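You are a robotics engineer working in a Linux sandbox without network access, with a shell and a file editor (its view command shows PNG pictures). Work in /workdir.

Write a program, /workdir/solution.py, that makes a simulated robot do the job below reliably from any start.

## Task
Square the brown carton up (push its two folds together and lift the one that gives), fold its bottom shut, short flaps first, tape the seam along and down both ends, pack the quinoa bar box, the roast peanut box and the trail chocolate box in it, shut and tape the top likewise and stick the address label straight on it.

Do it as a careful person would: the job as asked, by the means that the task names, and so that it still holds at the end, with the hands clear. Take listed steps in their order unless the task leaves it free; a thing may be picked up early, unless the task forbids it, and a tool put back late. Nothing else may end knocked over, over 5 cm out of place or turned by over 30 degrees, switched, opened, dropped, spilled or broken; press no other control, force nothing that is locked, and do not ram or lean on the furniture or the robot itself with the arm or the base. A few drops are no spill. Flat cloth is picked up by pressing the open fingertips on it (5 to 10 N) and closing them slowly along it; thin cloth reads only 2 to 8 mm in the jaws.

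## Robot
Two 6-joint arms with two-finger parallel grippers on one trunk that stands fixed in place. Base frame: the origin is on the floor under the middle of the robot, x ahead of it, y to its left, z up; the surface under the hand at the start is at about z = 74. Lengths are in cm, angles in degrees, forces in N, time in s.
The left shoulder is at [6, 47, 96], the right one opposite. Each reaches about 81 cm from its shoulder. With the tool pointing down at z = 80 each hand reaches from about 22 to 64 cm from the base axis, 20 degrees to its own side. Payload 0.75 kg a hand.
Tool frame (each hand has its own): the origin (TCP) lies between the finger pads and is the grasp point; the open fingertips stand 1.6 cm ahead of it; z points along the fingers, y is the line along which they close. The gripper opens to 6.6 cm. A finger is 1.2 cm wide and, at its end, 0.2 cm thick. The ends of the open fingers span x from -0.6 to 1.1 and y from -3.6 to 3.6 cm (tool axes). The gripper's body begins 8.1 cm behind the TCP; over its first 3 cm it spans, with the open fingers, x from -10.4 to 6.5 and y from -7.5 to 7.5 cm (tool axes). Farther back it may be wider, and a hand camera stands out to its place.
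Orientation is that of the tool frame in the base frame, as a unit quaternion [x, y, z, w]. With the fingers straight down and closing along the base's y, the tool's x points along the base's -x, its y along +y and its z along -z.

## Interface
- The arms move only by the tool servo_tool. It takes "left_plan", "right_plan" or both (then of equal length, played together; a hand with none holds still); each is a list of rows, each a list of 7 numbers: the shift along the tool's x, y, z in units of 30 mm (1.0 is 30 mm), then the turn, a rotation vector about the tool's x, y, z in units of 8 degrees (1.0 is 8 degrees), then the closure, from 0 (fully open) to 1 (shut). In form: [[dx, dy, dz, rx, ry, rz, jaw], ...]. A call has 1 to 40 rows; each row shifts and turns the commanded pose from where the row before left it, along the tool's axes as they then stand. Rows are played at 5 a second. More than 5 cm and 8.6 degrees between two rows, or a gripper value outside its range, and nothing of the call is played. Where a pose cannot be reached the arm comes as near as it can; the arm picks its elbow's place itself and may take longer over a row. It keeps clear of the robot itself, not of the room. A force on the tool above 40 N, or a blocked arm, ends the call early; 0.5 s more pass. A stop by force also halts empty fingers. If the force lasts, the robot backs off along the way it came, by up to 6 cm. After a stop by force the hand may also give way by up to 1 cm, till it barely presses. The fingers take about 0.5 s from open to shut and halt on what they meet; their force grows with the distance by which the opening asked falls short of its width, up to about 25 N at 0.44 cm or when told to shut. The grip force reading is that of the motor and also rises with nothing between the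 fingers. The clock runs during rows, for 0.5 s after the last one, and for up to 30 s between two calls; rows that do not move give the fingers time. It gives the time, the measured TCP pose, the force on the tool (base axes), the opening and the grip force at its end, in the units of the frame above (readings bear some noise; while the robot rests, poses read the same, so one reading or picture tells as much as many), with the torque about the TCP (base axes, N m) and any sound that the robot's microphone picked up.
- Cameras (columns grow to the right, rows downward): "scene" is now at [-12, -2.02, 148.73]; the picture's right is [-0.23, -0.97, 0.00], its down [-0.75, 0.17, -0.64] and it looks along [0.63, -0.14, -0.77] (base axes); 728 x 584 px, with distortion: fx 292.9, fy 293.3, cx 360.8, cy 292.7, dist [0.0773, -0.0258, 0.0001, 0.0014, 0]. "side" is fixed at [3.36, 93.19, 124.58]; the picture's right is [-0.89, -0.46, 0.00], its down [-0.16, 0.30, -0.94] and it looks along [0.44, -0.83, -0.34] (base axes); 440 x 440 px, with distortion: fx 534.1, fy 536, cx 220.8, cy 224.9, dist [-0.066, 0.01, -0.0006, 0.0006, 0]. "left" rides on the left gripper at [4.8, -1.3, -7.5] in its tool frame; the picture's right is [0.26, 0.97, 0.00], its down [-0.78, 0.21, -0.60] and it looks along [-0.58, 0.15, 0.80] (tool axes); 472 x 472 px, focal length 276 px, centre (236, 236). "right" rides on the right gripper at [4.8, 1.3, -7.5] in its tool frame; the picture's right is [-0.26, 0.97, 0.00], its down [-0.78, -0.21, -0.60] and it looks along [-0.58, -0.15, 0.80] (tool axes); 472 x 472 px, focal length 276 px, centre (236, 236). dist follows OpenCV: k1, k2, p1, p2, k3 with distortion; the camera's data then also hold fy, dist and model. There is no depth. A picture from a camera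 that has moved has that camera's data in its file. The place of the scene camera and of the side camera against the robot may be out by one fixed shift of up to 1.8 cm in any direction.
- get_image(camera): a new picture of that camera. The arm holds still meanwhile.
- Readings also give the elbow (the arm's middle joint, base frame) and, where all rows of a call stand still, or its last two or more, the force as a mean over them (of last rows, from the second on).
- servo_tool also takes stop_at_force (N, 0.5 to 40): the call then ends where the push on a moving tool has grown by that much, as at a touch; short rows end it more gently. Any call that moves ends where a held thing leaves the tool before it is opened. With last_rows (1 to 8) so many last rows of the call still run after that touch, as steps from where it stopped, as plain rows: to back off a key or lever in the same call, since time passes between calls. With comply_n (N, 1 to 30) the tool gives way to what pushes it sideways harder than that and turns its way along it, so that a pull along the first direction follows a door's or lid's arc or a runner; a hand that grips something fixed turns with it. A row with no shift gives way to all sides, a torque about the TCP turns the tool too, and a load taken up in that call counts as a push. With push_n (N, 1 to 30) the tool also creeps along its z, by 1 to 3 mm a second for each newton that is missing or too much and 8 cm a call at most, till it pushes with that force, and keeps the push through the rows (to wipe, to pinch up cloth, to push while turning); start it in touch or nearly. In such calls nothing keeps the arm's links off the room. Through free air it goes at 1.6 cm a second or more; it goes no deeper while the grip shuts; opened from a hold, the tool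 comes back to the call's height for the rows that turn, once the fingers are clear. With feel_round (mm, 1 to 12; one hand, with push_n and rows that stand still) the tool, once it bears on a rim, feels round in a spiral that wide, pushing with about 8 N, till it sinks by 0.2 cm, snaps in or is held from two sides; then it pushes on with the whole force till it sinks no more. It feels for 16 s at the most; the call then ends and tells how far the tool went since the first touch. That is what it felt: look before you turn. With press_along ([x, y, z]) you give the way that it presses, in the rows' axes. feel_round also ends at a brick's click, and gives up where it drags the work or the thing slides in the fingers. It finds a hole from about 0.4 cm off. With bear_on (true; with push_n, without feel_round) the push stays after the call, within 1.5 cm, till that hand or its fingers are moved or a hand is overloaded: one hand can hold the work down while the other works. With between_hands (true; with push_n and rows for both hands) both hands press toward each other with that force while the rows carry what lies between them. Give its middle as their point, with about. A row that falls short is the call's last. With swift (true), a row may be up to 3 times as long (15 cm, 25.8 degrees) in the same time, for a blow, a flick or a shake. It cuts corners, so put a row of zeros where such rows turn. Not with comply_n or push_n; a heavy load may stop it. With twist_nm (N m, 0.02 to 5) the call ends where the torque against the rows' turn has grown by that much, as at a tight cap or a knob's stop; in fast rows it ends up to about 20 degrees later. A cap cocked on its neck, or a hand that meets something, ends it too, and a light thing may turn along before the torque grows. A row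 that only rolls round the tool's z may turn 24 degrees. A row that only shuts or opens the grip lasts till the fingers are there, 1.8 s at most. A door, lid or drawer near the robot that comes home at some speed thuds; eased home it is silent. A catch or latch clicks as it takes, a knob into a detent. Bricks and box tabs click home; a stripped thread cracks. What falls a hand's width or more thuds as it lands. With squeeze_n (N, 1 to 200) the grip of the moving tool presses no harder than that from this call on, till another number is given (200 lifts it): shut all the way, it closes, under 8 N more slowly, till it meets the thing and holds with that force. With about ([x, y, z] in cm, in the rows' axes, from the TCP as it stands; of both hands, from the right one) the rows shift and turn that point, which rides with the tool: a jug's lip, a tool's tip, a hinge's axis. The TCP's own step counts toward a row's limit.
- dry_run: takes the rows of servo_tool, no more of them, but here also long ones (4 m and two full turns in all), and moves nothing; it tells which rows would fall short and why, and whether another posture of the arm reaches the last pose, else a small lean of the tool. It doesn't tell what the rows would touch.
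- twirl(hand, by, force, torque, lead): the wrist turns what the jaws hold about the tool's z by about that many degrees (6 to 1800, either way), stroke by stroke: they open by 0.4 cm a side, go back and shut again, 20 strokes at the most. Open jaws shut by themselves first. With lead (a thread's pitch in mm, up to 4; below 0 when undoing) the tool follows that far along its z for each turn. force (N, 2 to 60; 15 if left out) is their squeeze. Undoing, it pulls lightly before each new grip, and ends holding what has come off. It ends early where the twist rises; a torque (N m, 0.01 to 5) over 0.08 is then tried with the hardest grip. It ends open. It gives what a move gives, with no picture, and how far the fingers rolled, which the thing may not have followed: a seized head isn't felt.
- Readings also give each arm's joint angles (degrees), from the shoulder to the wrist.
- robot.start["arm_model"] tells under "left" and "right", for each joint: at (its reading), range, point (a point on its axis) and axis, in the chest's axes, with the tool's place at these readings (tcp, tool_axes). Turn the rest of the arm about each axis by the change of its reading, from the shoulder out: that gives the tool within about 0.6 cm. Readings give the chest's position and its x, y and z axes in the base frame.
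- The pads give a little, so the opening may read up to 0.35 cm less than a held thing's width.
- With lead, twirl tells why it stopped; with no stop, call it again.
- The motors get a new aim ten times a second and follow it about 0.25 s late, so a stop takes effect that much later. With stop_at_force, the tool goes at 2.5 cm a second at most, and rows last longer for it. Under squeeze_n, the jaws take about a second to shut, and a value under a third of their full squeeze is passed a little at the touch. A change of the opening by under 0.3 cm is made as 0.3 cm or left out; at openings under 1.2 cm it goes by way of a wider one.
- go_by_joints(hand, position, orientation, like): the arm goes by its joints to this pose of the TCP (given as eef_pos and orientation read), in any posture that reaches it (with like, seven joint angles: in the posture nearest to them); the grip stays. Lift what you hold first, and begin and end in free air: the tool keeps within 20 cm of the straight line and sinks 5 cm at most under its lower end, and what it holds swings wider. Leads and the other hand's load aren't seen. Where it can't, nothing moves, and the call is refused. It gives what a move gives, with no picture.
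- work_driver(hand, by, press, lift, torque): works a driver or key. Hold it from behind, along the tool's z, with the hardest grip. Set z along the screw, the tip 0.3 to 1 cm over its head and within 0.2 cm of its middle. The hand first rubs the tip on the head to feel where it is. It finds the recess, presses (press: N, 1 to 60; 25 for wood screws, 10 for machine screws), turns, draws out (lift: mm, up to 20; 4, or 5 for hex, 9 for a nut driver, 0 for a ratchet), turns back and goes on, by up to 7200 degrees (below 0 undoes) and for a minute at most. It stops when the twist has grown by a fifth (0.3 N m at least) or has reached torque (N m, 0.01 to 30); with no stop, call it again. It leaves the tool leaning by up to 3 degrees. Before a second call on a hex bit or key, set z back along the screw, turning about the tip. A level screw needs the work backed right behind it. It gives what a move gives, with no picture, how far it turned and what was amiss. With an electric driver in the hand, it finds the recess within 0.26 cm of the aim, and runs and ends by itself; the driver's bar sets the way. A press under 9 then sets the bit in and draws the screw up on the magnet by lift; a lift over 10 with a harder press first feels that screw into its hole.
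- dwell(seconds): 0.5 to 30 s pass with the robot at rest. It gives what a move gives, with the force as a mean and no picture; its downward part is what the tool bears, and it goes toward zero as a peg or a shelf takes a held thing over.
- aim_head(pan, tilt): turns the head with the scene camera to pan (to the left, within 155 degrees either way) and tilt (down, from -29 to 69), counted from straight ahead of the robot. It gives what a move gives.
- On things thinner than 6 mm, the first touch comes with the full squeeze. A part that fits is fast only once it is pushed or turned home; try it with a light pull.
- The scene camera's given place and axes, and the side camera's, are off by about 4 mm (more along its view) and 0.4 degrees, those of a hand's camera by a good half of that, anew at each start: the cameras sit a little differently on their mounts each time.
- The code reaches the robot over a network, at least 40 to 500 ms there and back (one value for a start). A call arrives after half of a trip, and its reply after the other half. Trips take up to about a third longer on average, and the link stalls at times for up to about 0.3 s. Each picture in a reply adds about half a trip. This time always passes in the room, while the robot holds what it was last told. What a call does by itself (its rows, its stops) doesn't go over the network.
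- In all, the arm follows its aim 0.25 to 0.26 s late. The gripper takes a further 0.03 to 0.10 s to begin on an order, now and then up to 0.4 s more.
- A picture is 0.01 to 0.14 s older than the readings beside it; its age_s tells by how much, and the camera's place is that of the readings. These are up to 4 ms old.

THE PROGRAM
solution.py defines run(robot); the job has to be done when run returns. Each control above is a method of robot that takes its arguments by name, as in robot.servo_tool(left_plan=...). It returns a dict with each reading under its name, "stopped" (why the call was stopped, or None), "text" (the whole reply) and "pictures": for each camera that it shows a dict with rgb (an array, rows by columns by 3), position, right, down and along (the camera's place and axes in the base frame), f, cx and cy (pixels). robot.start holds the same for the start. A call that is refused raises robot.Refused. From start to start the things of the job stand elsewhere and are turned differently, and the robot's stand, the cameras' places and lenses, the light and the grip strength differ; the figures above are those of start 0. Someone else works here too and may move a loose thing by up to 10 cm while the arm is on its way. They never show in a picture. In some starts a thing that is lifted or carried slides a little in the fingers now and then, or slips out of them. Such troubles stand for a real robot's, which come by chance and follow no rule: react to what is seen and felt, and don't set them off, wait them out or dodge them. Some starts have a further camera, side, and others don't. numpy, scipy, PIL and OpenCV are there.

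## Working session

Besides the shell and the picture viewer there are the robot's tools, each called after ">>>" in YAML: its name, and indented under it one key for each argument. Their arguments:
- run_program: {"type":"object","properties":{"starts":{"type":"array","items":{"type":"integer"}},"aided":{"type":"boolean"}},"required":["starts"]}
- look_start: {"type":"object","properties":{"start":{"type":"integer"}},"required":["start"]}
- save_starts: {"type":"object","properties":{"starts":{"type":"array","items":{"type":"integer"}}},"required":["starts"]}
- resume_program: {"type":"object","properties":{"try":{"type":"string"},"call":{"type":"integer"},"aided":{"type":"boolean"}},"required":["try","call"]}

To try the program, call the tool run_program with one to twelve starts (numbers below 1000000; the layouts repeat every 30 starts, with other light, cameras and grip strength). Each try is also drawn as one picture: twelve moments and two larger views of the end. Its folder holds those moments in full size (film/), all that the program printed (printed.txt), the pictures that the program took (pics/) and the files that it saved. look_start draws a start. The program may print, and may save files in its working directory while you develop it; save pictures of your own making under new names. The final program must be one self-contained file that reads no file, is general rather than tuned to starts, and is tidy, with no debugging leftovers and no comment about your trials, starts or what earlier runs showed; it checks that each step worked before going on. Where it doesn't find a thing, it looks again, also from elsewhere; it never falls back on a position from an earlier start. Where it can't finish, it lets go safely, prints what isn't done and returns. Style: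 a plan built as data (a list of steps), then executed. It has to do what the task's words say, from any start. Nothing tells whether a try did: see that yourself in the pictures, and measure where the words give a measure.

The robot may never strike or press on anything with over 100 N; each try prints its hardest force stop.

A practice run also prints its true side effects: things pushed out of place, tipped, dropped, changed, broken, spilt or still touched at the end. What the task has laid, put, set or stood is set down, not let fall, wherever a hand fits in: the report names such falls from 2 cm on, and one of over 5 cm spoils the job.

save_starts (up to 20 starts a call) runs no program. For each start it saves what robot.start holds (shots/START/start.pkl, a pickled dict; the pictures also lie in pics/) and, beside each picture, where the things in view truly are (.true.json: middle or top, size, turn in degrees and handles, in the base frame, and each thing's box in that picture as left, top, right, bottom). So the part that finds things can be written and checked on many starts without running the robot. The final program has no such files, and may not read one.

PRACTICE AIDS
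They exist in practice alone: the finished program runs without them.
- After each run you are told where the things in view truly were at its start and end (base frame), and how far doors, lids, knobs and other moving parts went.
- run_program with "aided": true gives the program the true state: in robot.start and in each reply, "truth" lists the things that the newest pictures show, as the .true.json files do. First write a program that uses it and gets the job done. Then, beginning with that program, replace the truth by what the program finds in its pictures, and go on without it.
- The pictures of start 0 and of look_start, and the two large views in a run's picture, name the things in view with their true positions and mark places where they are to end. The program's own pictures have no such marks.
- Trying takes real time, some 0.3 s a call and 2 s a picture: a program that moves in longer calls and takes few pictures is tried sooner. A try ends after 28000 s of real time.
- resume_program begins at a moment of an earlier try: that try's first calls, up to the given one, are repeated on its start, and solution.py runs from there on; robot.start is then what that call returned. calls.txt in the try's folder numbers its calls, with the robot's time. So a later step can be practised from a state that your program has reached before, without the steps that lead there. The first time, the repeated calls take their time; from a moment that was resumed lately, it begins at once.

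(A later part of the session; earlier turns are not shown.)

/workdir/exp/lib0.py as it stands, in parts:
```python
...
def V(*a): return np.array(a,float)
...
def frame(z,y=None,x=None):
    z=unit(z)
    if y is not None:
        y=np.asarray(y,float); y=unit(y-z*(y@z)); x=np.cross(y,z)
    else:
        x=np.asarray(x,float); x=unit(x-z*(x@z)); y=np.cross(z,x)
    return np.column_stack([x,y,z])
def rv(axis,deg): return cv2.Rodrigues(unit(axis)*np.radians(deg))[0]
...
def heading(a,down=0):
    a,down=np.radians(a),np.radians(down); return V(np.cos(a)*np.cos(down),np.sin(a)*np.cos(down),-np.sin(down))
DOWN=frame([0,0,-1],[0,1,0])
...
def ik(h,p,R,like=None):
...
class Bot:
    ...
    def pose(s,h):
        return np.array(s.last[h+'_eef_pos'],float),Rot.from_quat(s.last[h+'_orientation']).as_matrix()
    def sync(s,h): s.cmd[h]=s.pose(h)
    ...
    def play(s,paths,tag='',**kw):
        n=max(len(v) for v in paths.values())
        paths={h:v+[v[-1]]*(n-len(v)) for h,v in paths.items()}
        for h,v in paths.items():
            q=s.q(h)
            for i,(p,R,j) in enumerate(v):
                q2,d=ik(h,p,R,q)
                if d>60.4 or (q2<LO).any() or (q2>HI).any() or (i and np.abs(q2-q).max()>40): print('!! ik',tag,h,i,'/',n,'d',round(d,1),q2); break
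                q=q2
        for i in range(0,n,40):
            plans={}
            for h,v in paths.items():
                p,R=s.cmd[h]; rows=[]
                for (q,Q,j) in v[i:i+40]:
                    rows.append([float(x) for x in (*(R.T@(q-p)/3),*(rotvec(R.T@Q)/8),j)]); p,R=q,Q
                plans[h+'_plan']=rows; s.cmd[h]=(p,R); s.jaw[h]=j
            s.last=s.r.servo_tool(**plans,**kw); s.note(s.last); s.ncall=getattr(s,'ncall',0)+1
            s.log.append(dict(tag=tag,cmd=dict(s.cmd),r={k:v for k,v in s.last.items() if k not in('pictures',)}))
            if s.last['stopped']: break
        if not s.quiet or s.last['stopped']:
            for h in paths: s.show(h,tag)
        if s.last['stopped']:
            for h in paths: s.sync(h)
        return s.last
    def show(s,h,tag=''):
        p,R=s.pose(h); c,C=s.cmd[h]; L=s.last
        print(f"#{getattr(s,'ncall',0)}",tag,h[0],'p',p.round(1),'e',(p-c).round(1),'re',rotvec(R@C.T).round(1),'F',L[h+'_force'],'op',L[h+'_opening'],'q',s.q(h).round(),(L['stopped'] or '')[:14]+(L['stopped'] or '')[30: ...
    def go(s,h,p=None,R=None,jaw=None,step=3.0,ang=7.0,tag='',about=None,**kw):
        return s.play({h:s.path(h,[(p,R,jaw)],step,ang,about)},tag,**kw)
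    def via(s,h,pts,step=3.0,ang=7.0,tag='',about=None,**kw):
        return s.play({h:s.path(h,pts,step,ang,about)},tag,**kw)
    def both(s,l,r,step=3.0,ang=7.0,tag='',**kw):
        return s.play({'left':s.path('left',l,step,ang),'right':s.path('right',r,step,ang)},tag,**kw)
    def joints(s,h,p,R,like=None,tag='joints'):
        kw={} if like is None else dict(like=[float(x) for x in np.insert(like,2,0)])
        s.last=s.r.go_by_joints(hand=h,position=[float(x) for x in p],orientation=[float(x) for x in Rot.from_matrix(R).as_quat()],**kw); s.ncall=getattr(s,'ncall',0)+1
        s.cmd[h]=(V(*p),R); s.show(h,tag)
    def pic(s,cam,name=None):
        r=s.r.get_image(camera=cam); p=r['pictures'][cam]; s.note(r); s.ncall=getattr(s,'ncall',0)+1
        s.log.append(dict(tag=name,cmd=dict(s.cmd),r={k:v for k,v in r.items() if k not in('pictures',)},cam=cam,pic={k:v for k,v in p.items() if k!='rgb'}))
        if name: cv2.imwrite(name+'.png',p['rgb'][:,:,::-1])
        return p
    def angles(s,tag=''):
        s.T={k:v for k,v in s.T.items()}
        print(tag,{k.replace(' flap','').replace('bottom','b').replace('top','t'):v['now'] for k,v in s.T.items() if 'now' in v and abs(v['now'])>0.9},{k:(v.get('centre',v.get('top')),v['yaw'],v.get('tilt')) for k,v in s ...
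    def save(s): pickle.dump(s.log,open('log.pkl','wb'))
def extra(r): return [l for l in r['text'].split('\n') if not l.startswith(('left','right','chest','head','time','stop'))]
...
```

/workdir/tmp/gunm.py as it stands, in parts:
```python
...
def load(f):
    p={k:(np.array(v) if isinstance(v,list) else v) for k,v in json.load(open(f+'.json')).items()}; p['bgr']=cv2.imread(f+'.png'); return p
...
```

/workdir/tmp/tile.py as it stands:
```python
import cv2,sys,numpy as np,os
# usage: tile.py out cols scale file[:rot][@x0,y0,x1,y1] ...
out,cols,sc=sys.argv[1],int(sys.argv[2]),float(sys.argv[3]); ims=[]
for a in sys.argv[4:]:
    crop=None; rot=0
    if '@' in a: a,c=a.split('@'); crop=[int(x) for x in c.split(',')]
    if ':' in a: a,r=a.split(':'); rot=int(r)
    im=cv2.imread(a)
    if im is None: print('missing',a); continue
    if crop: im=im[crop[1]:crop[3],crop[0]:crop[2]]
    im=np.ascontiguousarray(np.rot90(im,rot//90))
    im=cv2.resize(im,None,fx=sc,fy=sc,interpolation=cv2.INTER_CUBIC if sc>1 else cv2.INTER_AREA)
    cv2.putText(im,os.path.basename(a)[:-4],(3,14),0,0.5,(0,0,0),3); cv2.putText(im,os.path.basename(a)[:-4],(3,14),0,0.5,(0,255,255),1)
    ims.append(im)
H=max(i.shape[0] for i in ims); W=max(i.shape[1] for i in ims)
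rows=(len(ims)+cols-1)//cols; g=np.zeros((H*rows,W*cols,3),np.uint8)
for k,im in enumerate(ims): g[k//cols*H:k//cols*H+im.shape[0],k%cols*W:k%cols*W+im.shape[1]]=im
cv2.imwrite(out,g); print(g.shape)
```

View /workdir/tmp/a.png

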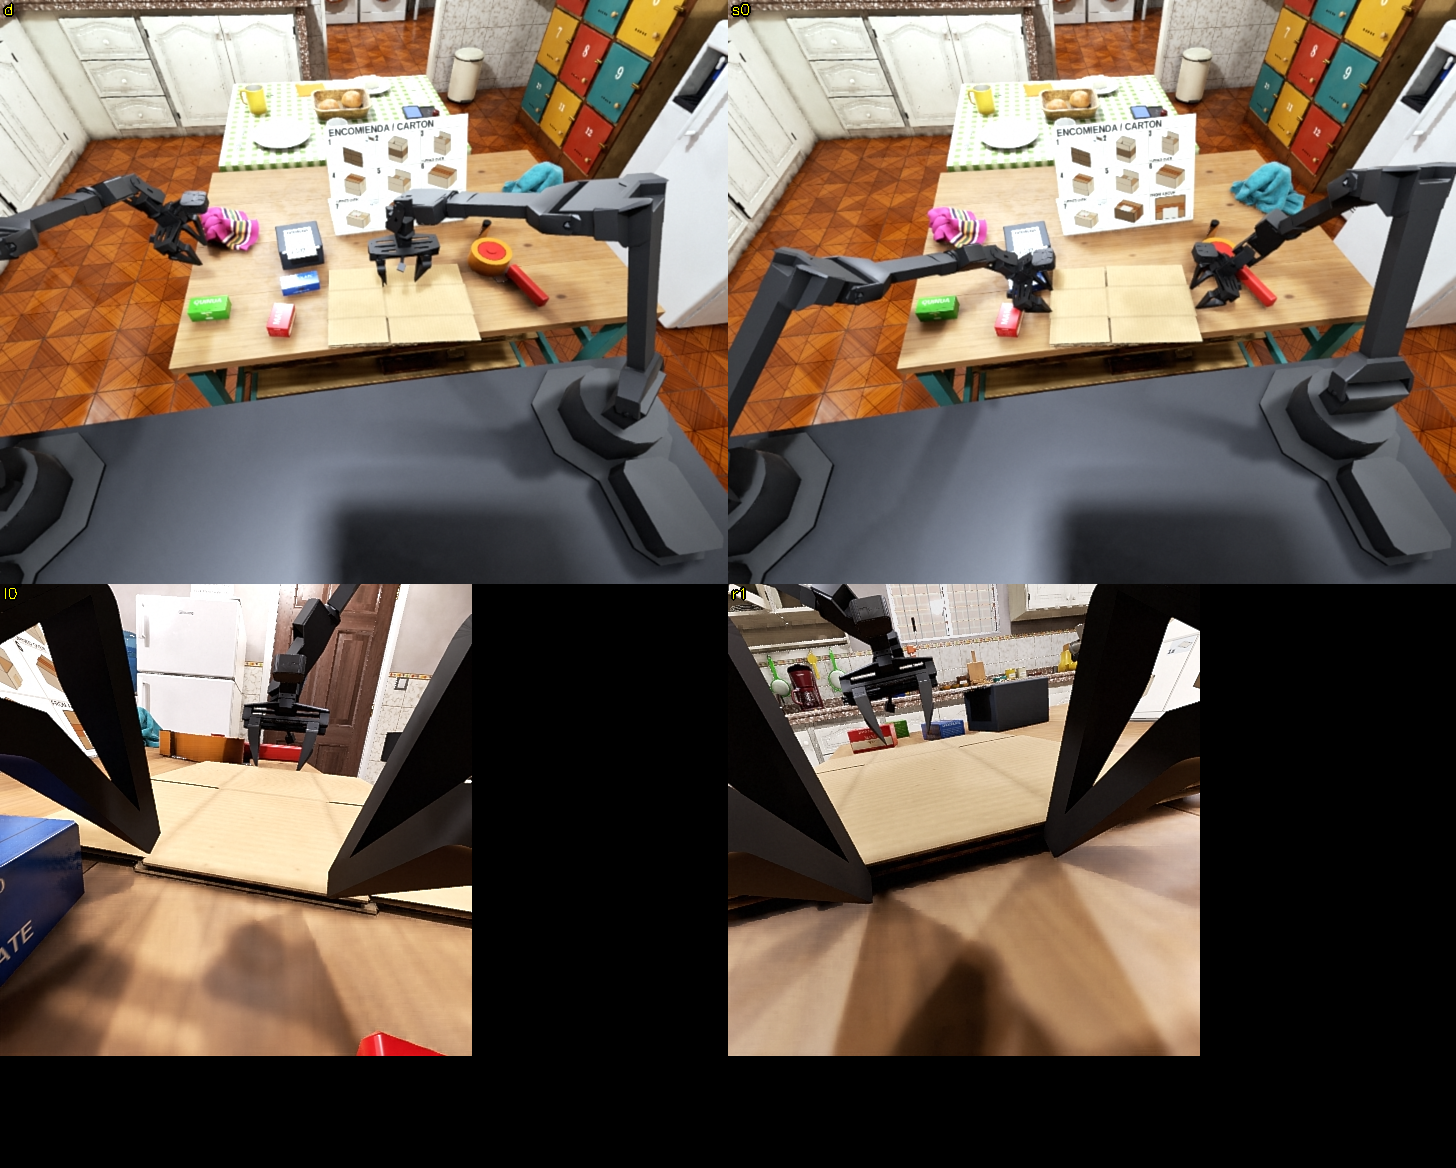

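```bash
cd /workdir; cat > tmp/lg.py <<'E'
import pickle,sys,numpy as np
np.set_printoptions(precision=1,suppress=True,linewidth=170)
L=pickle.load(open(sys.argv[1]+'/log.pkl','rb')); a,b=int(sys.argv[2]),int(sys.argv[3]); h=sys.argv[4]
for i,e in enumerate(L[a:b]):
    r=e['r']
    if h+'_eef_pos' not in r: print(i+a,'pic',e['tag']); continue
    print(i+a,e['tag'],np.array(r[h+'_eef_pos']),'e',np.array(r[h+'_eef_pos'])-e['cmd'][h][0],r[h+'_force'],r[h+'_opening'],r[h+'_finger_force'],(r['stopped'] or '')[:60],[l for l in r['text'].split('\n') if not l.startswith(('left','right','chest','head','time','stop'))])
E
python3 tmp/lg.py runs/009_start3 0 22 left; ls runs/009_start3/film
```

```text
0  [41.9 12.6 81. ] e [ 0.2 -0.2  0.7] [0.9, -1.9, 2.0] 6.6 0.1  []
1  [42.5 12.1 79.6] e [ 0.8 -0.7  3.3] [-9.6, 10.2, 33.9] 6.6 0.0  []
2  [43.8 13.1 79.4] e [2.1 0.3 3.1] [-5.3, 10.8, 28.2] 0.0 19.2  []
3  [37.7 27.6 79. ] e [ 0.2 -0.4  0.5] [0.6, -0.1, 1.4] 0.0 19.3  []
4  [37.7 27.6 77. ] e [ 0.2 -0.4  0.5] [1.0, -0.2, 0.8] 0.0 19.7  []
5  [37.6 27.6 76.8] e [ 0.1 -0.4  0.3] [1.7, -0.6, 0.9] 6.6 0.0  []
6  [37.  28.  87.7] e [-0.5 -0.  -0.8] [0.0, 0.0, -2.7] 6.6 0.1  []
7  [41.3  1.9 80.8] e [ 0.1 -0.3  0.6] [1.5, -1.7, 1.1] 6.6 0.1  []
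8  [41.4  1.9 76.9] e [ 0.2 -0.3  0.7] [1.4, -1.5, 1.7] 6.6 0.1  []
9  [41.4  2.1 76.7] e [ 0.2 -0.1  0.5] [0.0, -1.0, 2.7] 4.75 8.6  []
10  [47.1 27.8 78.8] e [ 0.1 -0.2  0.4] [1.6, 0.2, 0.1] 4.75 8.1  []
11  [47.1 27.8 76.9] e [ 0.1 -0.2  0.5] [-0.3, 0.7, 4.7] 4.74 7.9  []
12  [47.1 27.7 76.8] e [ 0.1 -0.3  0.4] [1.5, -0.7, 1.5] 6.6 0.1  []
13  [46.5 27.9 87.1] e [-0.5 -0.1 -1.3] [-0.4, 0.0, -1.8] 6.6 0.0  []
14  [53.4  5.4 82.2] e [0.4 0.  2.4] [-15.5, 12.9, 22.2] 6.3 0.2  []
15  [53.3  5.3 82.3] e [ 0.3 -0.1  6.5] [-4.3, 3.0, 7.6] 6.41 0.2 stopped in row 3 (left hand): the force on the tool passed i []
16  [53.4  5.2 82.3] e [ 0.1 -0.   0. ] [3.6, -3.7, -0.6] 0.0 19.7  []
17  [57.4 28.  78.8] e [ 0.9 -0.   0.8] [0.4, -0.5, 2.1] 0.0 19.9  []
18  [57.3 27.9 76.7] e [ 0.8 -0.1  0.7] [-0.4, 0.6, 1.8] 0.0 19.5  []
19  [57.2 27.9 76.4] e [ 0.7 -0.1  0.4] [-0.4, -0.1, 1.3] 6.58 0.0  []
20  [56.5 27.9 86.7] e [ 0.  -0.1 -1.3] [0.5, -0.4, -2.4] 6.58 0.1  []
21  [56.5 27.9 86.7] e [-0.  -0.1 -1.3] [-0.9, 0.7, -2.6] 6.58 0.2  []
00_0s.png
01_15s.png
02_28s.png
03_42s.png
04_53s.png
05_59s.png
06_67s.png
07_70s.png
08_75s.png
09_78s.png
10_86s.png
11_86s.png
```

View /workdir/runs/009_start3/film.png

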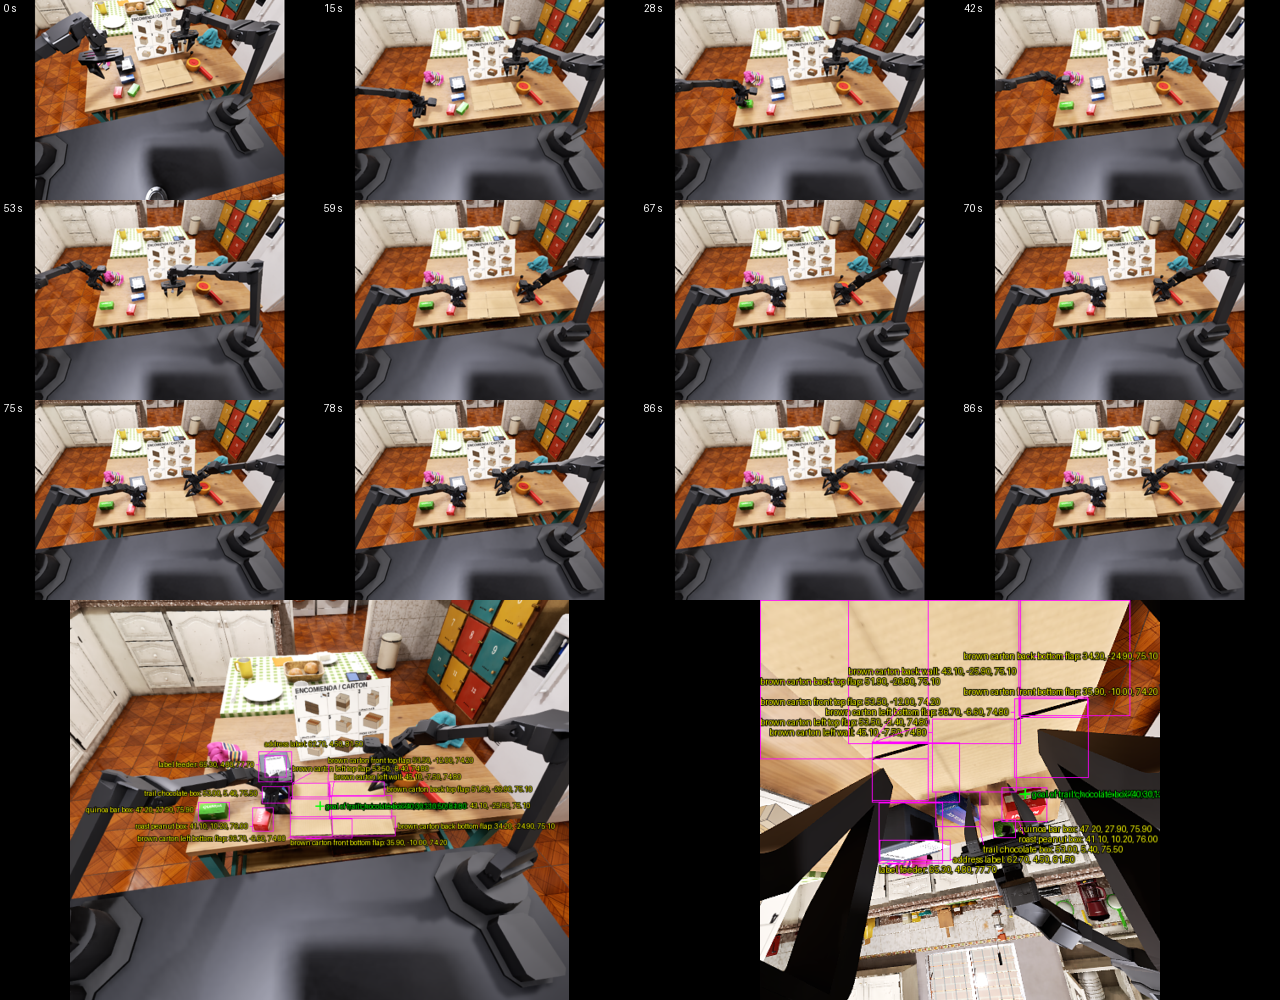

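```bash
cd /workdir; cat > tmp/lay.py <<'E'
import json,glob,numpy as np
for s in range(12):
    T={}
    for f in glob.glob(f'shots/{s}/pics/*.true.json'):
        for t in json.load(open(f))['things']: T[t['name']]=t
    o=[]
    for k in('quinoa bar box','roast peanut box','trail chocolate box','address label','label feeder','brown carton','red tape gun'):
        t=T.get(k) or next((v for n,v in T.items() if k.split()[-1] in n and 'wall' not in n and 'flap' not in n and 'inside' not in n),None)
        o.append('%s(%5.1f %5.1f %4d)'%(k.split()[-2][:2] if k!='brown carton' else 'ca',*t['centre'][:2],t['yaw']) if t else k[:2]+' '*18)
    print(s,*o)
E
python3 tmp/lay.py
```

```text
0 ba( 35.8  -8.7  -24) pe( 36.1   1.1    1) ch( 47.6  -3.7  -84) ad( 59.8  -2.3 -124) la                   ca( 43.7 -30.6  -99) re                  
1 ba( 40.4  -8.8   -3) pe( 41.1   1.8   18) ch( 50.7  -6.0  -93) ad( 60.7  -4.8  -82) la                   ca( 50.9 -31.5  -96) ta( 58.7 -69.9   14)
2 ba( 42.3   0.3   27) pe( 42.6  10.7   -6) ch( 53.1   4.8 -102) ad( 63.0   5.8  -72) la                   ca( 52.3 -24.0  -74) re                  
3 ba( 41.2   2.2  -38) pe( 41.7  12.8  -13) ch( 53.0   5.4  -83) ad( 62.7   4.5  -84) la                   ca( 51.4 -16.3  -88) ta( 51.3 -49.6   15)
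4 ba( 41.3   0.7    9) pe( 42.8  10.5    8) ch( 53.1   8.0 -100) ad( 62.7   5.5  -95) la                   ca( 46.1 -16.0  -96) re                  
5 ba( 37.6  -9.6   20) pe( 38.0   3.4   20) ch( 46.8  -5.0  -90) ad( 56.0  -6.2  -85) la                   ca( 47.0 -28.6  -92) ta( 56.2 -69.1   -6)
6 ba( 37.7  -6.4   12) pe( 38.4   2.3    4) ch( 48.2  -4.1  -84) ad( 59.4  -0.7 -120) la( 61.7  -2.0 -120) br                   re                  
7 ba( 39.9   2.4   -1) pe( 40.9  11.2   28) ch( 53.7   6.4  -91) ad( 65.1   8.6 -127) la( 67.2   7.0 -127) ca( 48.3 -17.0  -77) re                  
8 ba( 40.5   3.8    8) pe( 42.3  12.0    3) ch( 52.7   7.4  -66) ad( 64.2   8.9 -109) la                   br                   re                  
9 ba( 36.3  -7.0   14) pe( 37.3   1.4    9) ch( 45.9  -5.5  -86) ad( 56.2  -3.9 -106) la                   br                   ta( 49.2 -62.9    3)
10 ba( 40.7   2.6   -1) pe( 41.8  12.8  -19) ch( 52.5   4.0  -67) ad( 63.2   4.7  -74) la                   ca( 53.3 -17.0 -101) re                  
11 ba( 41.9   0.1  -12) pe( 41.8  12.0   17) ch( 52.9   5.3  -85) ad( 61.7   5.7 -101) la                   br                   ta( 55.4 -56.6    6)
```

```bash
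cd /workdir; cat > exp/e6.py <<'E'
def park(b,x0,y0):
    for k,name in enumerate(('roast peanut box','quinoa bar box','trail chocolate box')):
        t=b.T[name]; c=V(*t['centre']); yaw=(t['yaw']+135)%180-135
        for tilt in(0,10,20,30):
            R=frame(heading(yaw,90-tilt),heading(yaw+90)); q,d=ik('left',c,R)
            if d<59: break
        p=c+Z*.3
        if k==0: p=p+Y*.7
        if k==2: R=rv(Y,-18)@R; p=p-X*.3
        R2=rv(Z,-90-yaw)@R; p2=V(x0+5+9.5*k,y0-8,p[2]+.2)
        b.via('left',[(p+Z*3-R[:,2]*10,R,0),(p-R[:,2]*4.5,R,0)]); b.pic('left',f'p{k}'); b.go('left',p,step=1); b.go('left',jaw=1,squeeze_n=10); b.show('left',name)
        b.via('left',[(p+Z*1.5-X*2,R,1),(p+Z*9-X*5,R,1),(p2+Z*8,R2,1),(p2+Z*2,R2,1)]); b.go('left',p2,step=.7); b.go('left',jaw=0); b.go('left',p2+Z*12)
def run(robot):
    b=Bot(robot); b.quiet=True; x0,y0=32.5,36
    robot.aim_head(pan=-8,tilt=50); b.ncall=1
    park(b,x0,y0)
    c=b.T['brown carton']; a=heading(c['yaw']); o=V(*c['centre'][:2],74)-11*a
    R=frame(-Z,-a); p=o+a*18.5+Z*2.8
    b.via('right',[(p+Z*10,R,0),(p+Z*2,R,0)]); b.go('right',p-Z*.7,step=.5)
    o2=V(x0+10.5,y0-33,74); b.go('right',o2-Y*18.5+Z*2.1,DOWN,step=1.5); b.show('right'); b.go('right',o2-Y*18.5+Z*14); b.pic('scene','d'); b.angles()
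    c=b.T['brown carton']; a=heading(c['yaw']); n=np.cross(Z,a); o=V(*c['centre'][:2],74)-11*a
    RL=frame(heading(c['yaw'],55),x=-Z); RR=frame(heading(c['yaw']+180,60),x=-Z)
    TL=V(-.3,0,1.6); TR=V(-.3,0,1.6)
    L=lambda p:(p-RL@TL,RL,0); R=lambda p:(p-RR@TR,RR,0)
    pl=o-a*1.5; pr=o+a*38.5
    b.both([L(pl+Z*12),L(pl+Z*3)],[R(pr+Z*12),R(pr+Z*3)]); b.quiet=False
    b.go('left',*L(pl-Z),step=.3,stop_at_force=4)
    b.go('right',*R(pr-Z),step=.3,stop_at_force=4)
    zr=(b.pose('right')[0]+RR@TR)[2];zl=(b.pose('left')[0]+RL@TL)[2]; print('tip z',zl,zr); b.pic('right','r0'); b.pic('left','l0')
    pr[2]=zr+.1; pl[2]=zl+.05
    b.both([L(pl)],[R(pr)]);  b.go('right',*R(pr-a*3),step=.3); b.angles()
    for k in range(4):
        b.go('right',*R(pr-a*(3.5+.5*k)),step=.3); b.show('left'); b.pic('right',f'r1{k}'); print(b.T['left wall']['now'],b.T['right wall']['now'],b.T['brown carton']['centre'])
    b.save()
E
cat exp/lib0.py exp/e6.py > solution.py
```

```text
(no output)
```

>>> run_program:
  starts: [3]
  aided: true

```text
start 3: the program ran to its end; ended at 68 s after 45 calls; force stops 0; side effects: parcel right is still touched; parcel left is still touched; picture: runs/010_start3/film.png
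truly, at the start (base frame, cm): brown carton middle [51.4, -16.3, 74.2], turned -88.0 degrees; quinoa bar box middle [41.2, 2.2, 75.9], turned -38.0 degrees; brown carton inside top [46.9, -16.4, 81.8], turned -88.0 degrees; roast peanut box middle [41.7, 12.8, 76.0], turned -13.0 degrees; trail chocolate box middle [53.0, 5.4, 75.5], turned -83.0 degrees; address label middle [62.7, 4.5, 81.5], turned -84.0 degrees; brown carton back wall middle [51.9, -31.2, 75.1], turned to 178.0 degrees (shut 90.0, open 0.0); brown carton back bottom flap middle [43.0, -31.5, 75.1], turned to 0.0 degrees (shut 90.0, open 0.0); brown carton right bottom flap middle [43.5, -35.0, 74.4], turned to -0.0 degrees (shut 90.0, open 0.0); brown carton back top flap middle [60.7, -31.0, 75.1], turned to 0.0 degrees (shut 90.0, open 0.0); red tape gun middle [51.3, -49.6, 76.9], turned 15.0 degrees; brown carton front bottom flap middle [42.5, -16.5, 74.2], turned to 0.0 degrees (shut 90.0, open 0.0); brown carton left wall middle [51.3, -12.8, 74.8], turned to 2.0 degrees (shut 90.0, open 0.0); brown carton left bottom flap middle [42.8, -13.0, 74.8], turned to 0.0 degrees (shut 90.0, open 0.0); brown carton front top flap middle [60.3, -16.0, 74.2], turned to 0.0 degrees (shut 90.0, open 0.0); brown carton left top flap middle [59.8, -12.5, 74.8], turned to 0.0 degrees (shut 90.0, open 0.0)
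truly, at the end (base frame, cm): brown carton middle [45.5, -7.4, 74.2], turned -93.0 degrees; quinoa bar box middle [47.2, 27.9, 75.9], turned -91.0 degrees; brown carton inside top [41.0, -7.1, 81.8], turned -93.0 degrees; roast peanut box middle [37.7, 27.2, 76.0], turned -91.0 degrees; trail chocolate box middle [57.6, 28.5, 75.5], turned -91.0 degrees; address label middle [62.7, 4.5, 81.5], turned -84.0 degrees; brown carton left wall middle [45.7, -3.9, 74.8], turned to 2.0 degrees (shut 90.0, open 0.0); brown carton right wall middle [44.4, -25.9, 74.4], turned to 2.0 degrees (shut 90.0, open 0.0); brown carton left bottom flap middle [37.2, -3.4, 74.8], turned to 0.0 degrees (shut 90.0, open 0.0); brown carton right top flap middle [52.9, -26.4, 74.4], turned to -0.0 degrees (shut 90.0, open 0.0); brown carton left top flap middle [54.2, -4.4, 74.8], turned to 0.0 degrees (shut 90.0, open 0.0); brown carton back wall middle [44.6, -22.3, 75.1], turned to 178.0 degrees (shut 90.0, open 0.0); brown carton right bottom flap middle [35.9, -25.3, 74.4], turned to -0.0 degrees (shut 90.0, open 0.0); brown carton back top flap middle [53.5, -22.9, 75.1], turned to 0.0 degrees (shut 90.0, open 0.0); brown carton front bottom flap middle [36.6, -6.8, 74.2], turned to 0.0 degrees (shut 90.0, open 0.0); brown carton front top flap middle [54.4, -7.9, 74.2], turned to 0.0 degrees (shut 90.0, open 0.0)
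truly, parts that move: brown carton back wall turns from 90 (shut) to 0 (open) degrees: 178 at the start, 178 to 178 on the way, 178 at the end; brown carton back bottom flap turns from 90 (shut) to 0 (open) degrees: 0 at the start, 0 to 0 on the way, 0 at the end; brown carton right bottom flap turns from 90 (shut) to 0 (open) degrees: -0 at the start, -0 to -0 on the way, -0 at the end; brown carton back top flap turns from 90 (shut) to 0 (open) degrees: 0 at the start, 0 to 0 on the way, 0 at the end; brown carton front bottom flap turns from 90 (shut) to 0 (open) degrees: 0 at the start, 0 to 0 on the way, 0 at the end; brown carton left wall turns from 90 (shut) to 0 (open) degrees: 2 at the start, 2 to 2 on the way, 2 at the end; brown carton left bottom flap turns from 90 (shut) to 0 (open) degrees: 0 at the start, 0 to 0 on the way, 0 at the end; brown carton front top flap turns from 90 (shut) to 0 (open) degrees: 0 at the start, 0 to 0 on the way, 0 at the end
x l p [52.6  5.3 76.2] e [-0.1 -0.1  0.4] re [-0.3  0.4 -0. ] F [-1.5, 2.6, 3.3] op 5.15 q [ 41.  53.  68.   5.  31. -49.] 
#28  r p [ 45.  -16.7  76.9] e [ 2.  -1.2  0.8] re [-0.2 -1.5 -0.8] F [5.7, -0.3, 10.3] op 6.6 q [38. 42. 83. -1. 54. 40.] 
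 {'back wall': 178.0, 'left wall': 2.0} {'brown carton': ([45.0, -9.8, 74.2], -92.0, 0), 'inside': ([40.5, -9.7, 81.8], -92.0, None)}
#32  l p [45.3  3.9 76.1] e [-0.1  0.   2. ] re [0.1 0.4 0.1] F [-0.5, 0.8, -0.3] op 6.6 q [ 38.  50.  76.  46.  40. -86.] stopped in rowthe force on the tool changed by as much as w
#33  r p [ 44.4 -38.2  75.7] e [0.4 0.1 1.5] re [ 0.1 -0.9 -0. ] F [-2.0, 0.0, 6.2] op 6.6 q [  -2.   33.  114.   47.   43. -128.] stopped in row: the force on the tool changed by as much as
tip z 74.99142966004293 74.47435935394489
#36  l p [45.3  3.8 76.1] e [-0.1 -0.  -0. ] re [ 0.   0.3 -0. ] F [-1.0, 0.5, -0.8] op 6.6 q [ 38.  50.  76.  46.  40. -86.] 
#36  r p [ 44.2 -38.2  75.8] e [ 0.2  0.1 -0.1] re [-0.1 -0.3  0.2] F [0.1, -0.3, 0.9] op 6.6 q [  -2.   33.  114.   46.   44. -127.] 
#37  r p [ 44.  -35.4  75.8] e [-0.1 -0.1  0. ] re [-0.1  0.4  0.3] F [-2.4, -0.7, 1.9] op 6.6 q [   2.   33.  114.   47.   42. -124.] 
 {'back wall': 178.0, 'left wall': 2.0, 'right wall': 2.0} {'brown carton': ([45.2, -8.4, 74.2], -93.0, 0), 'inside': ([40.8, -8.2, 81.8], -93.0, None)}
#38  r p [ 44.  -35.   75.8] e [-0.1 -0.1 -0. ] re [-0.1  0.2  0.1] F [-1.9, -0.5, 0.6] op 6.6 q [   3.   33.  114.   48.   42. -124.] 
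#38  l p [45.3  3.8 76.1] e [-0.1 -0.  -0. ] re [ 0.   0.3 -0. ] F [-1.3, 0.4, -0.3] op 6.6 q [ 38.  50.  76.  46.  40. -86.] 
2.0 2.0 [45.2, -7.9, 74.2]
#40  r p [ 44.1 -34.7  75.8] e [-0.1 -0.4 -0. ] re [-0.3  0.3  0.1] F [-2.2, -2.4, 0.4] op 6.6 q [   4.   33.  114.   48.   42. -123.] 
#40  l p [45.3  3.9 76.1] e [-0.1  0.  -0. ] re [ 0.   0.3 -0. ] F [-0.4, 1.5, 0.4] op 6.6 q [ 38.  50.  76.  46.  40. -86.] 
2.0 2.0 [45.3, -7.7, 74.2]
#42  r p [ 44.2 -34.6  75.8] e [ 0.1 -0.7 -0. ] re [-0.3  0.  -0. ] F [-3.5, -3.8, 2.0] op 6.6 q [   4.   33.  113.   48.   41. -123.] 
#42  l p [45.4  3.9 76.1] e [-0.1  0.1 -0.1] re [0.  0.3 0.1] F [-4.0, 2.9, 2.3] op 6.6 q [ 38.  50.  76.  46.  40. -86.] 
2.0 2.0 [45.3, -7.5, 74.2]
#44  r p [ 44.4 -34.4  75.8] e [ 0.2 -1.1  0. ] re [-0.5 -0.2 -0.2] F [-4.5, -4.7, 1.0] op 6.6 q [   4.   33.  113.   48.   41. -123.] 
#44  l p [45.6  4.1 76.1] e [ 0.1  0.3 -0.1] re [0.  0.4 0.2] F [-1.5, 4.5, 4.8] op 6.6 q [ 38.  50.  76.  46.  41. -86.] 
2.0 2.0 [45.5, -7.4, 74.2]
```

```bash
cd /workdir; R=runs/010_start3; python3 tmp/tile.py tmp/a.png 3 1 $R/p0.png:180 $R/p1.png:180 $R/p2.png:180 $R/l0.png:180 $R/r0.png:180 $R/r13.png:180; cat > tmp/mk.py <<'E'
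# usage: mk.py exp/eN.py [run call]  -> solution.py with the commanded poses of that moment
import sys,pickle,numpy as np
src=open('exp/lib0.py').read()
if len(sys.argv)>2:
    L=pickle.load(open(f'runs/{sys.argv[2]}/log.pkl','rb')); n=int(sys.argv[3])
    e=[x for i,x in enumerate(L) if x.get('n',i+2)<=n][-1]
    src+='CMD={'+','.join(f"'{h}':(V(*{list(map(float,e['cmd'][h][0]))}),np.array({e['cmd'][h][1].tolist()}))" for h in e['cmd'])+'}\n'
    T={}
    for x in [x for i,x in enumerate(L) if x.get('n',i+2)<=n]:
        for t in x['r'].get('truth',[]): T[t['name'].replace('brown carton ','')]=t
    src+=f'T_={T!r}\nN_={n}\nJAW={e.get("jaw")!r}\n'
    src+='def resume(robot):\n    b=Bot(robot,CMD); b.T={**T_,**b.T}; b.ncall=N_; b.jaw.update(JAW or {}); return b\n'
open('solution.py','w').write(src+open(sys.argv[1]).read())
E
python3 - <<'E'
s=open('/workdir/exp/lib0.py').read()
s=s.replace("s.log.append(dict(tag=tag,cmd=dict(s.cmd),r=","s.log.append(dict(n=s.ncall,jaw=dict(s.jaw),tag=tag,cmd=dict(s.cmd),r=")
s=s.replace("s.log.append(dict(tag=name,cmd=dict(s.cmd),r=","s.log.append(dict(n=s.ncall,jaw=dict(s.jaw),tag=name,cmd=dict(s.cmd),r=")
s=s.replace("            for h in paths: s.sync(h)\n","            for h in paths: s.sync(h)\n            s.log[-1]['cmd']=dict(s.cmd)\n")
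s=s.replace("s.cmd[h]=(V(*p),R); s.show(h,tag)","s.cmd[h]=(V(*p),R); s.show(h,tag); s.log.append(dict(n=s.ncall,jaw=dict(s.jaw),tag=tag,cmd=dict(s.cmd),r={k:v for k,v in s.last.items() if k!='pictures'}))")
s=s.replace("    def save(s):","    def dwell(s,t):\n        s.last=s.r.dwell(seconds=t); s.ncall+=1\n    def head(s,pan,tilt):\n        s.r.aim_head(pan=pan,tilt=tilt); s.ncall=getattr(s,'ncall',0)+1\n    def save(s):")
open('/workdir/exp/lib0.py','w').write(s)
E
cat > exp/e7.py <<'E'
def run(robot):
    b=resume(robot); b.quiet=True
    c=b.T['brown carton']; a=heading(c['yaw']); p0,R0=b.cmd['right']; pl,RL=b.cmd['left']
    def st(tag):
        b.pic('scene',tag); L=b.last; print(b.ncall,tag,b.T['left wall']['now'],b.T['brown carton']['centre'],b.T['brown carton']['yaw'],b.T['brown carton']['tilt'],'R',L['right_eef_pos'],L['right_force'],'L',L['left_eef_pos'],L['left_force'])
    b.go('right',p0-a*1,step=.3); st('a')
    p0=p0-a*1
    C=p0-a*12.7
    for k,(th,rad) in enumerate([(3,12.7),(6,12.7),(12,12.8),(25,13.2),(45,13.6),(70,14),(90,14),(100,14)]):
        b.go('right',C+rad*(a*np.cos(np.radians(th))+Z*np.sin(np.radians(th))),step=.7); st(f's{k}')
    b.go('right',b.cmd['right'][0]+a*7,step=1); st('s8')
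    b.dwell(5); st('s9'); b.angles()
    b.save()
E
python3 tmp/mk.py exp/e7.py 010_start3 45
```

```text
(944, 1416, 3)
```

View /workdir/tmp/a.png

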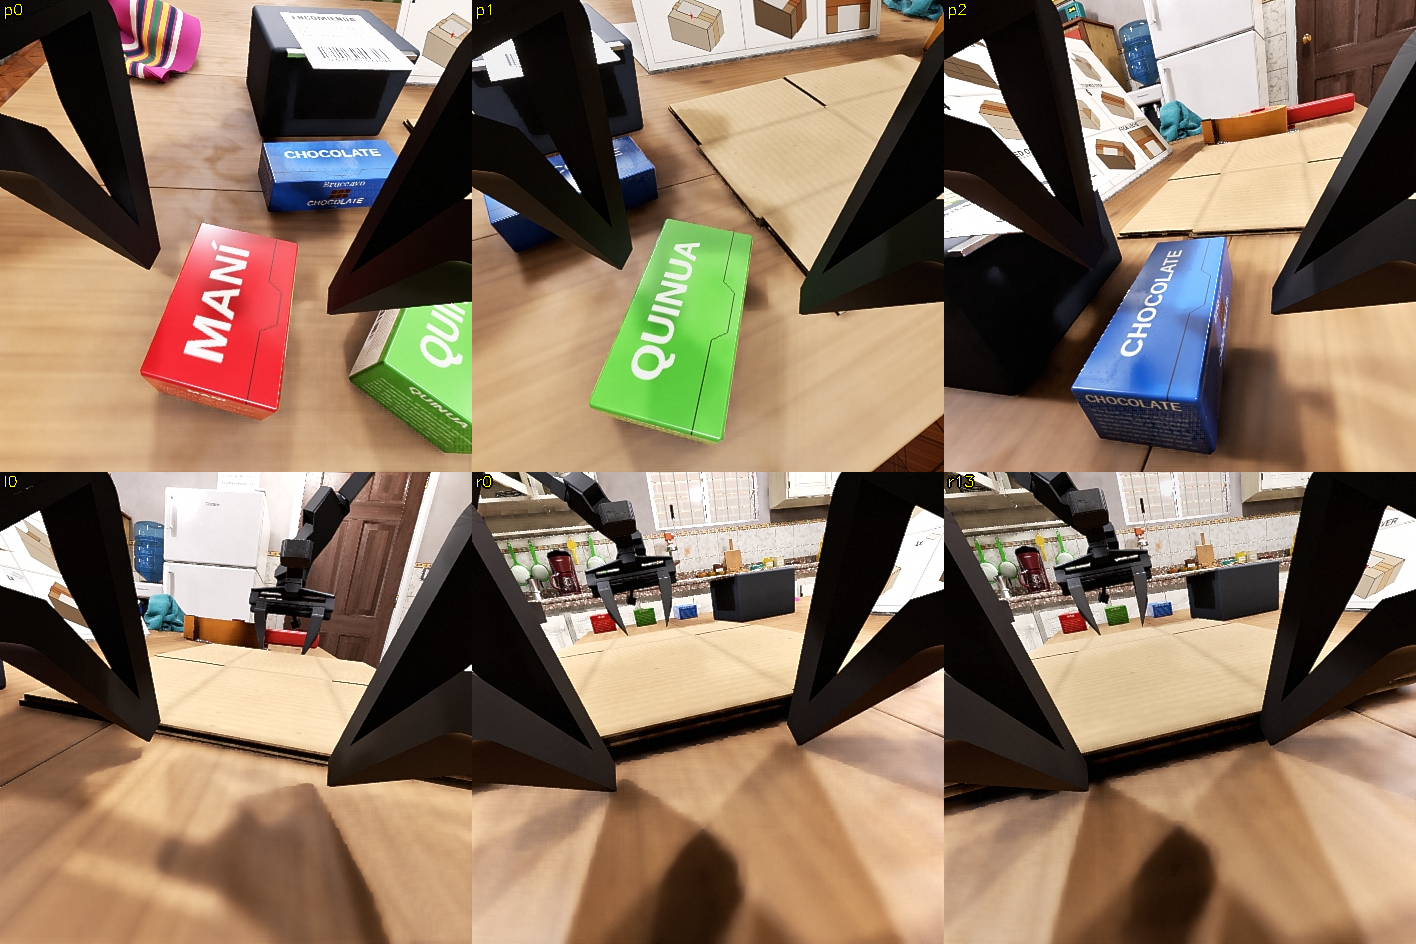

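>>> resume_program:
  try: "010_start3"
  call: 45
  aided: true

```text
start 3: the program ran to its end; ended at 90 s after 22 calls; force stops 0; side effects: parcel right is still touched; parcel left is still touched; picture: runs/011_start3/film.png
truly, at the start (base frame, cm): brown carton middle [51.4, -16.3, 74.2], turned -88.0 degrees; quinoa bar box middle [41.2, 2.2, 75.9], turned -38.0 degrees; brown carton inside top [46.9, -16.4, 81.8], turned -88.0 degrees; roast peanut box middle [41.7, 12.8, 76.0], turned -13.0 degrees; trail chocolate box middle [53.0, 5.4, 75.5], turned -83.0 degrees; address label middle [62.7, 4.5, 81.5], turned -84.0 degrees; brown carton back wall middle [51.9, -31.2, 75.1], turned to 178.0 degrees (shut 90.0, open 0.0); brown carton back bottom flap middle [43.0, -31.5, 75.1], turned to 0.0 degrees (shut 90.0, open 0.0); brown carton right bottom flap middle [43.5, -35.0, 74.4], turned to -0.0 degrees (shut 90.0, open 0.0); brown carton back top flap middle [60.7, -31.0, 75.1], turned to 0.0 degrees (shut 90.0, open 0.0); red tape gun middle [51.3, -49.6, 76.9], turned 15.0 degrees; brown carton front bottom flap middle [42.5, -16.5, 74.2], turned to 0.0 degrees (shut 90.0, open 0.0); brown carton left wall middle [51.3, -12.8, 74.8], turned to 2.0 degrees (shut 90.0, open 0.0); brown carton left bottom flap middle [42.8, -13.0, 74.8], turned to 0.0 degrees (shut 90.0, open 0.0); brown carton front top flap middle [60.3, -16.0, 74.2], turned to 0.0 degrees (shut 90.0, open 0.0); brown carton left top flap middle [59.8, -12.5, 74.8], turned to 0.0 degrees (shut 90.0, open 0.0)
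truly, at the end (base frame, cm): brown carton middle [46.8, -8.1, 74.2], turned -93.0 degrees; quinoa bar box middle [47.2, 27.9, 75.9], turned -91.0 degrees; brown carton inside top [42.3, -7.8, 81.8], turned -93.0 degrees; roast peanut box middle [37.7, 27.2, 76.0], turned -91.0 degrees; trail chocolate box middle [57.6, 28.5, 75.5], turned -91.0 degrees; address label middle [62.7, 4.5, 82.0], turned -84.0 degrees; brown carton left wall middle [47.2, 0.9, 81.6], turned to 73.3 degrees (shut 90.0, open 0.0); brown carton right wall middle [46.1, -21.4, 81.5], turned to 73.3 degrees (shut 90.0, open 0.0); brown carton left bottom flap middle [38.7, 1.4, 81.6], turned to 0.0 degrees (shut 90.0, open 0.0); brown carton left top flap middle [55.7, 0.4, 81.6], turned to 1.5 degrees (shut 90.0, open 0.0); brown carton right bottom flap middle [37.6, -21.0, 81.5], turned to -0.0 degrees (shut 90.0, open 0.0); brown carton back wall middle [46.6, -12.4, 88.9], turned to 106.7 degrees (shut 90.0, open 0.0); brown carton right top flap middle [54.6, -21.8, 81.5], turned to -0.0 degrees (shut 90.0, open 0.0); brown carton front bottom flap middle [37.9, -7.6, 74.2], turned to 0.0 degrees (shut 90.0, open 0.0); brown carton back bottom flap middle [37.7, -11.9, 88.9], turned to 0.0 degrees (shut 90.0, open 0.0); brown carton back top flap middle [55.4, -12.8, 88.9], turned to 0.0 degrees (shut 90.0, open 0.0)
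truly, parts that move: brown carton back wall turns from 90 (shut) to 0 (open) degrees: 178 at the start, 81.8 to 178 on the way, 106.7 at the end; brown carton back bottom flap turns from 90 (shut) to 0 (open) degrees: 0 at the start, 0 to 0 on the way, 0 at the end; brown carton right bottom flap turns from 90 (shut) to 0 (open) degrees: -0 at the start, -0 to -0 on the way, -0 at the end; brown carton back top flap turns from 90 (shut) to 0 (open) degrees: 0 at the start, 0 to 0 on the way, 0 at the end; brown carton front bottom flap turns from 90 (shut) to 0 (open) degrees: 0 at the start, 0 to 0 on the way, 0 at the end; brown carton left wall turns from 90 (shut) to 0 (open) degrees: 2 at the start, 2 to 98.2 on the way, 73.3 at the end; brown carton left bottom flap turns from 90 (shut) to 0 (open) degrees: 0 at the start, 0 to 0 on the way, 0 at the end; brown carton front top flap turns from 90 (shut) to 0 (open) degrees: 0 at the start, 0 to 0.2 on the way, 0.2 at the end
47 a 2.0 [45.8, -7.1, 74.2] -93.0 0 R [44.65, -34.12, 75.87] [-3.6, -7.9, 1.3] L [45.87, 4.38, 76.12] [-0.9, 4.3, 5.7]
49 s0 2.0 [45.8, -7.1, 74.2] -93.0 0 R [44.49, -34.11, 75.86] [-2.7, -7.0, -0.8] L [45.9, 4.41, 76.12] [-0.6, 4.3, 5.5]
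51 s1 2.0 [45.9, -7.0, 74.2] -93.0 0 R [44.36, -34.0, 76.19] [0.0, -7.3, -3.7] L [45.94, 4.46, 76.11] [-0.5, 5.3, 4.8]
53 s2 2.0 [46.0, -7.0, 74.7] -93.0 2 R [44.4, -33.89, 77.5] [0.8, -8.0, -4.0] L [46.03, 4.51, 76.12] [-0.5, 4.7, 5.0]
55 s3 2.0 [46.1, -6.8, 75.5] -93.0 7 R [44.42, -33.52, 80.39] [-0.6, -7.7, -2.6] L [46.19, 4.66, 76.13] [-1.6, 7.2, 4.8]
57 s4 2.1 [46.6, -6.3, 76.7] -93.0 13 R [45.14, -32.37, 84.43] [-0.7, -12.1, 0.3] L [46.57, 5.04, 76.11] [-1.1, 6.9, 6.3]
59 s5 59.9 [47.1, -6.5, 74.2] -93.0 0 R [45.31, -26.03, 88.39] [-0.7, -5.5, 1.4] L [47.12, 5.6, 76.25] [-0.2, 11.0, 9.8]
61 s6 83.1 [46.9, -6.8, 74.2] -93.0 0 R [45.64, -20.7, 90.45] [-2.9, -6.0, 9.0] L [47.25, 5.65, 76.25] [0.7, 6.3, 0.5]
63 s7 98.2 [46.9, -8.0, 74.2] -93.0 0 R [45.75, -17.94, 90.49] [-5.6, -6.7, 11.6] L [46.39, 4.76, 76.28] [-0.4, 5.2, 4.0]
65 s8 73.4 [46.8, -8.1, 74.2] -93.0 0 R [45.31, -24.63, 89.72] [3.6, -2.4, 4.5] L [45.85, 4.24, 76.29] [-0.2, 2.3, 0.2]
67 s9 73.3 [46.8, -8.1, 74.2] -93.0 0 R [45.29, -24.66, 89.7] [4.6, -1.6, 5.7] L [45.85, 4.24, 76.29] [-0.4, 3.0, 2.1]
 {'back wall': 106.7, 'left wall': 73.3, 'left t': 1.5, 'right wall': 73.3} {'brown carton': ([46.8, -8.1, 74.2], -93.0, 0), 'inside': ([42.3, -7.8, 81.8], -93.0, None)}
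```

```bash
cd /workdir; R=runs/011_start3; python3 tmp/tile.py tmp/a.png 3 1.5 $R/s3.png@200,130,560,380 $R/s4.png@200,130,560,380 $R/s5.png@200,130,560,380 $R/s6.png@200,130,560,380 $R/s7.png@200,130,560,380 $R/s9.png@200,130,560,380
cat > exp/e8.py <<'E'
def run(robot):
    b=resume(robot); b.quiet=True
    c=b.T['brown carton']; a=heading(c['yaw']); p0,R0=b.cmd['right']; pl,RL=b.cmd['left']
    def st(tag):
        b.pic('scene',tag); L=b.last; print(b.ncall,tag,b.T['left wall']['now'],b.T['brown carton']['centre'],b.T['brown carton']['yaw'],b.T['brown carton']['tilt'],'R',L['right_eef_pos'],L['right_force'],'L',L['left_eef_pos'],L['left_force'])
    b.go('right',p0+a*4,step=1); st('a')
    b.go('right',p0+a*12,step=1); st('b')
    b.dwell(5); st('c')
    b.save()
E
python3 tmp/mk.py exp/e8.py 011_start3 67
```

```text
(750, 1620, 3)
```

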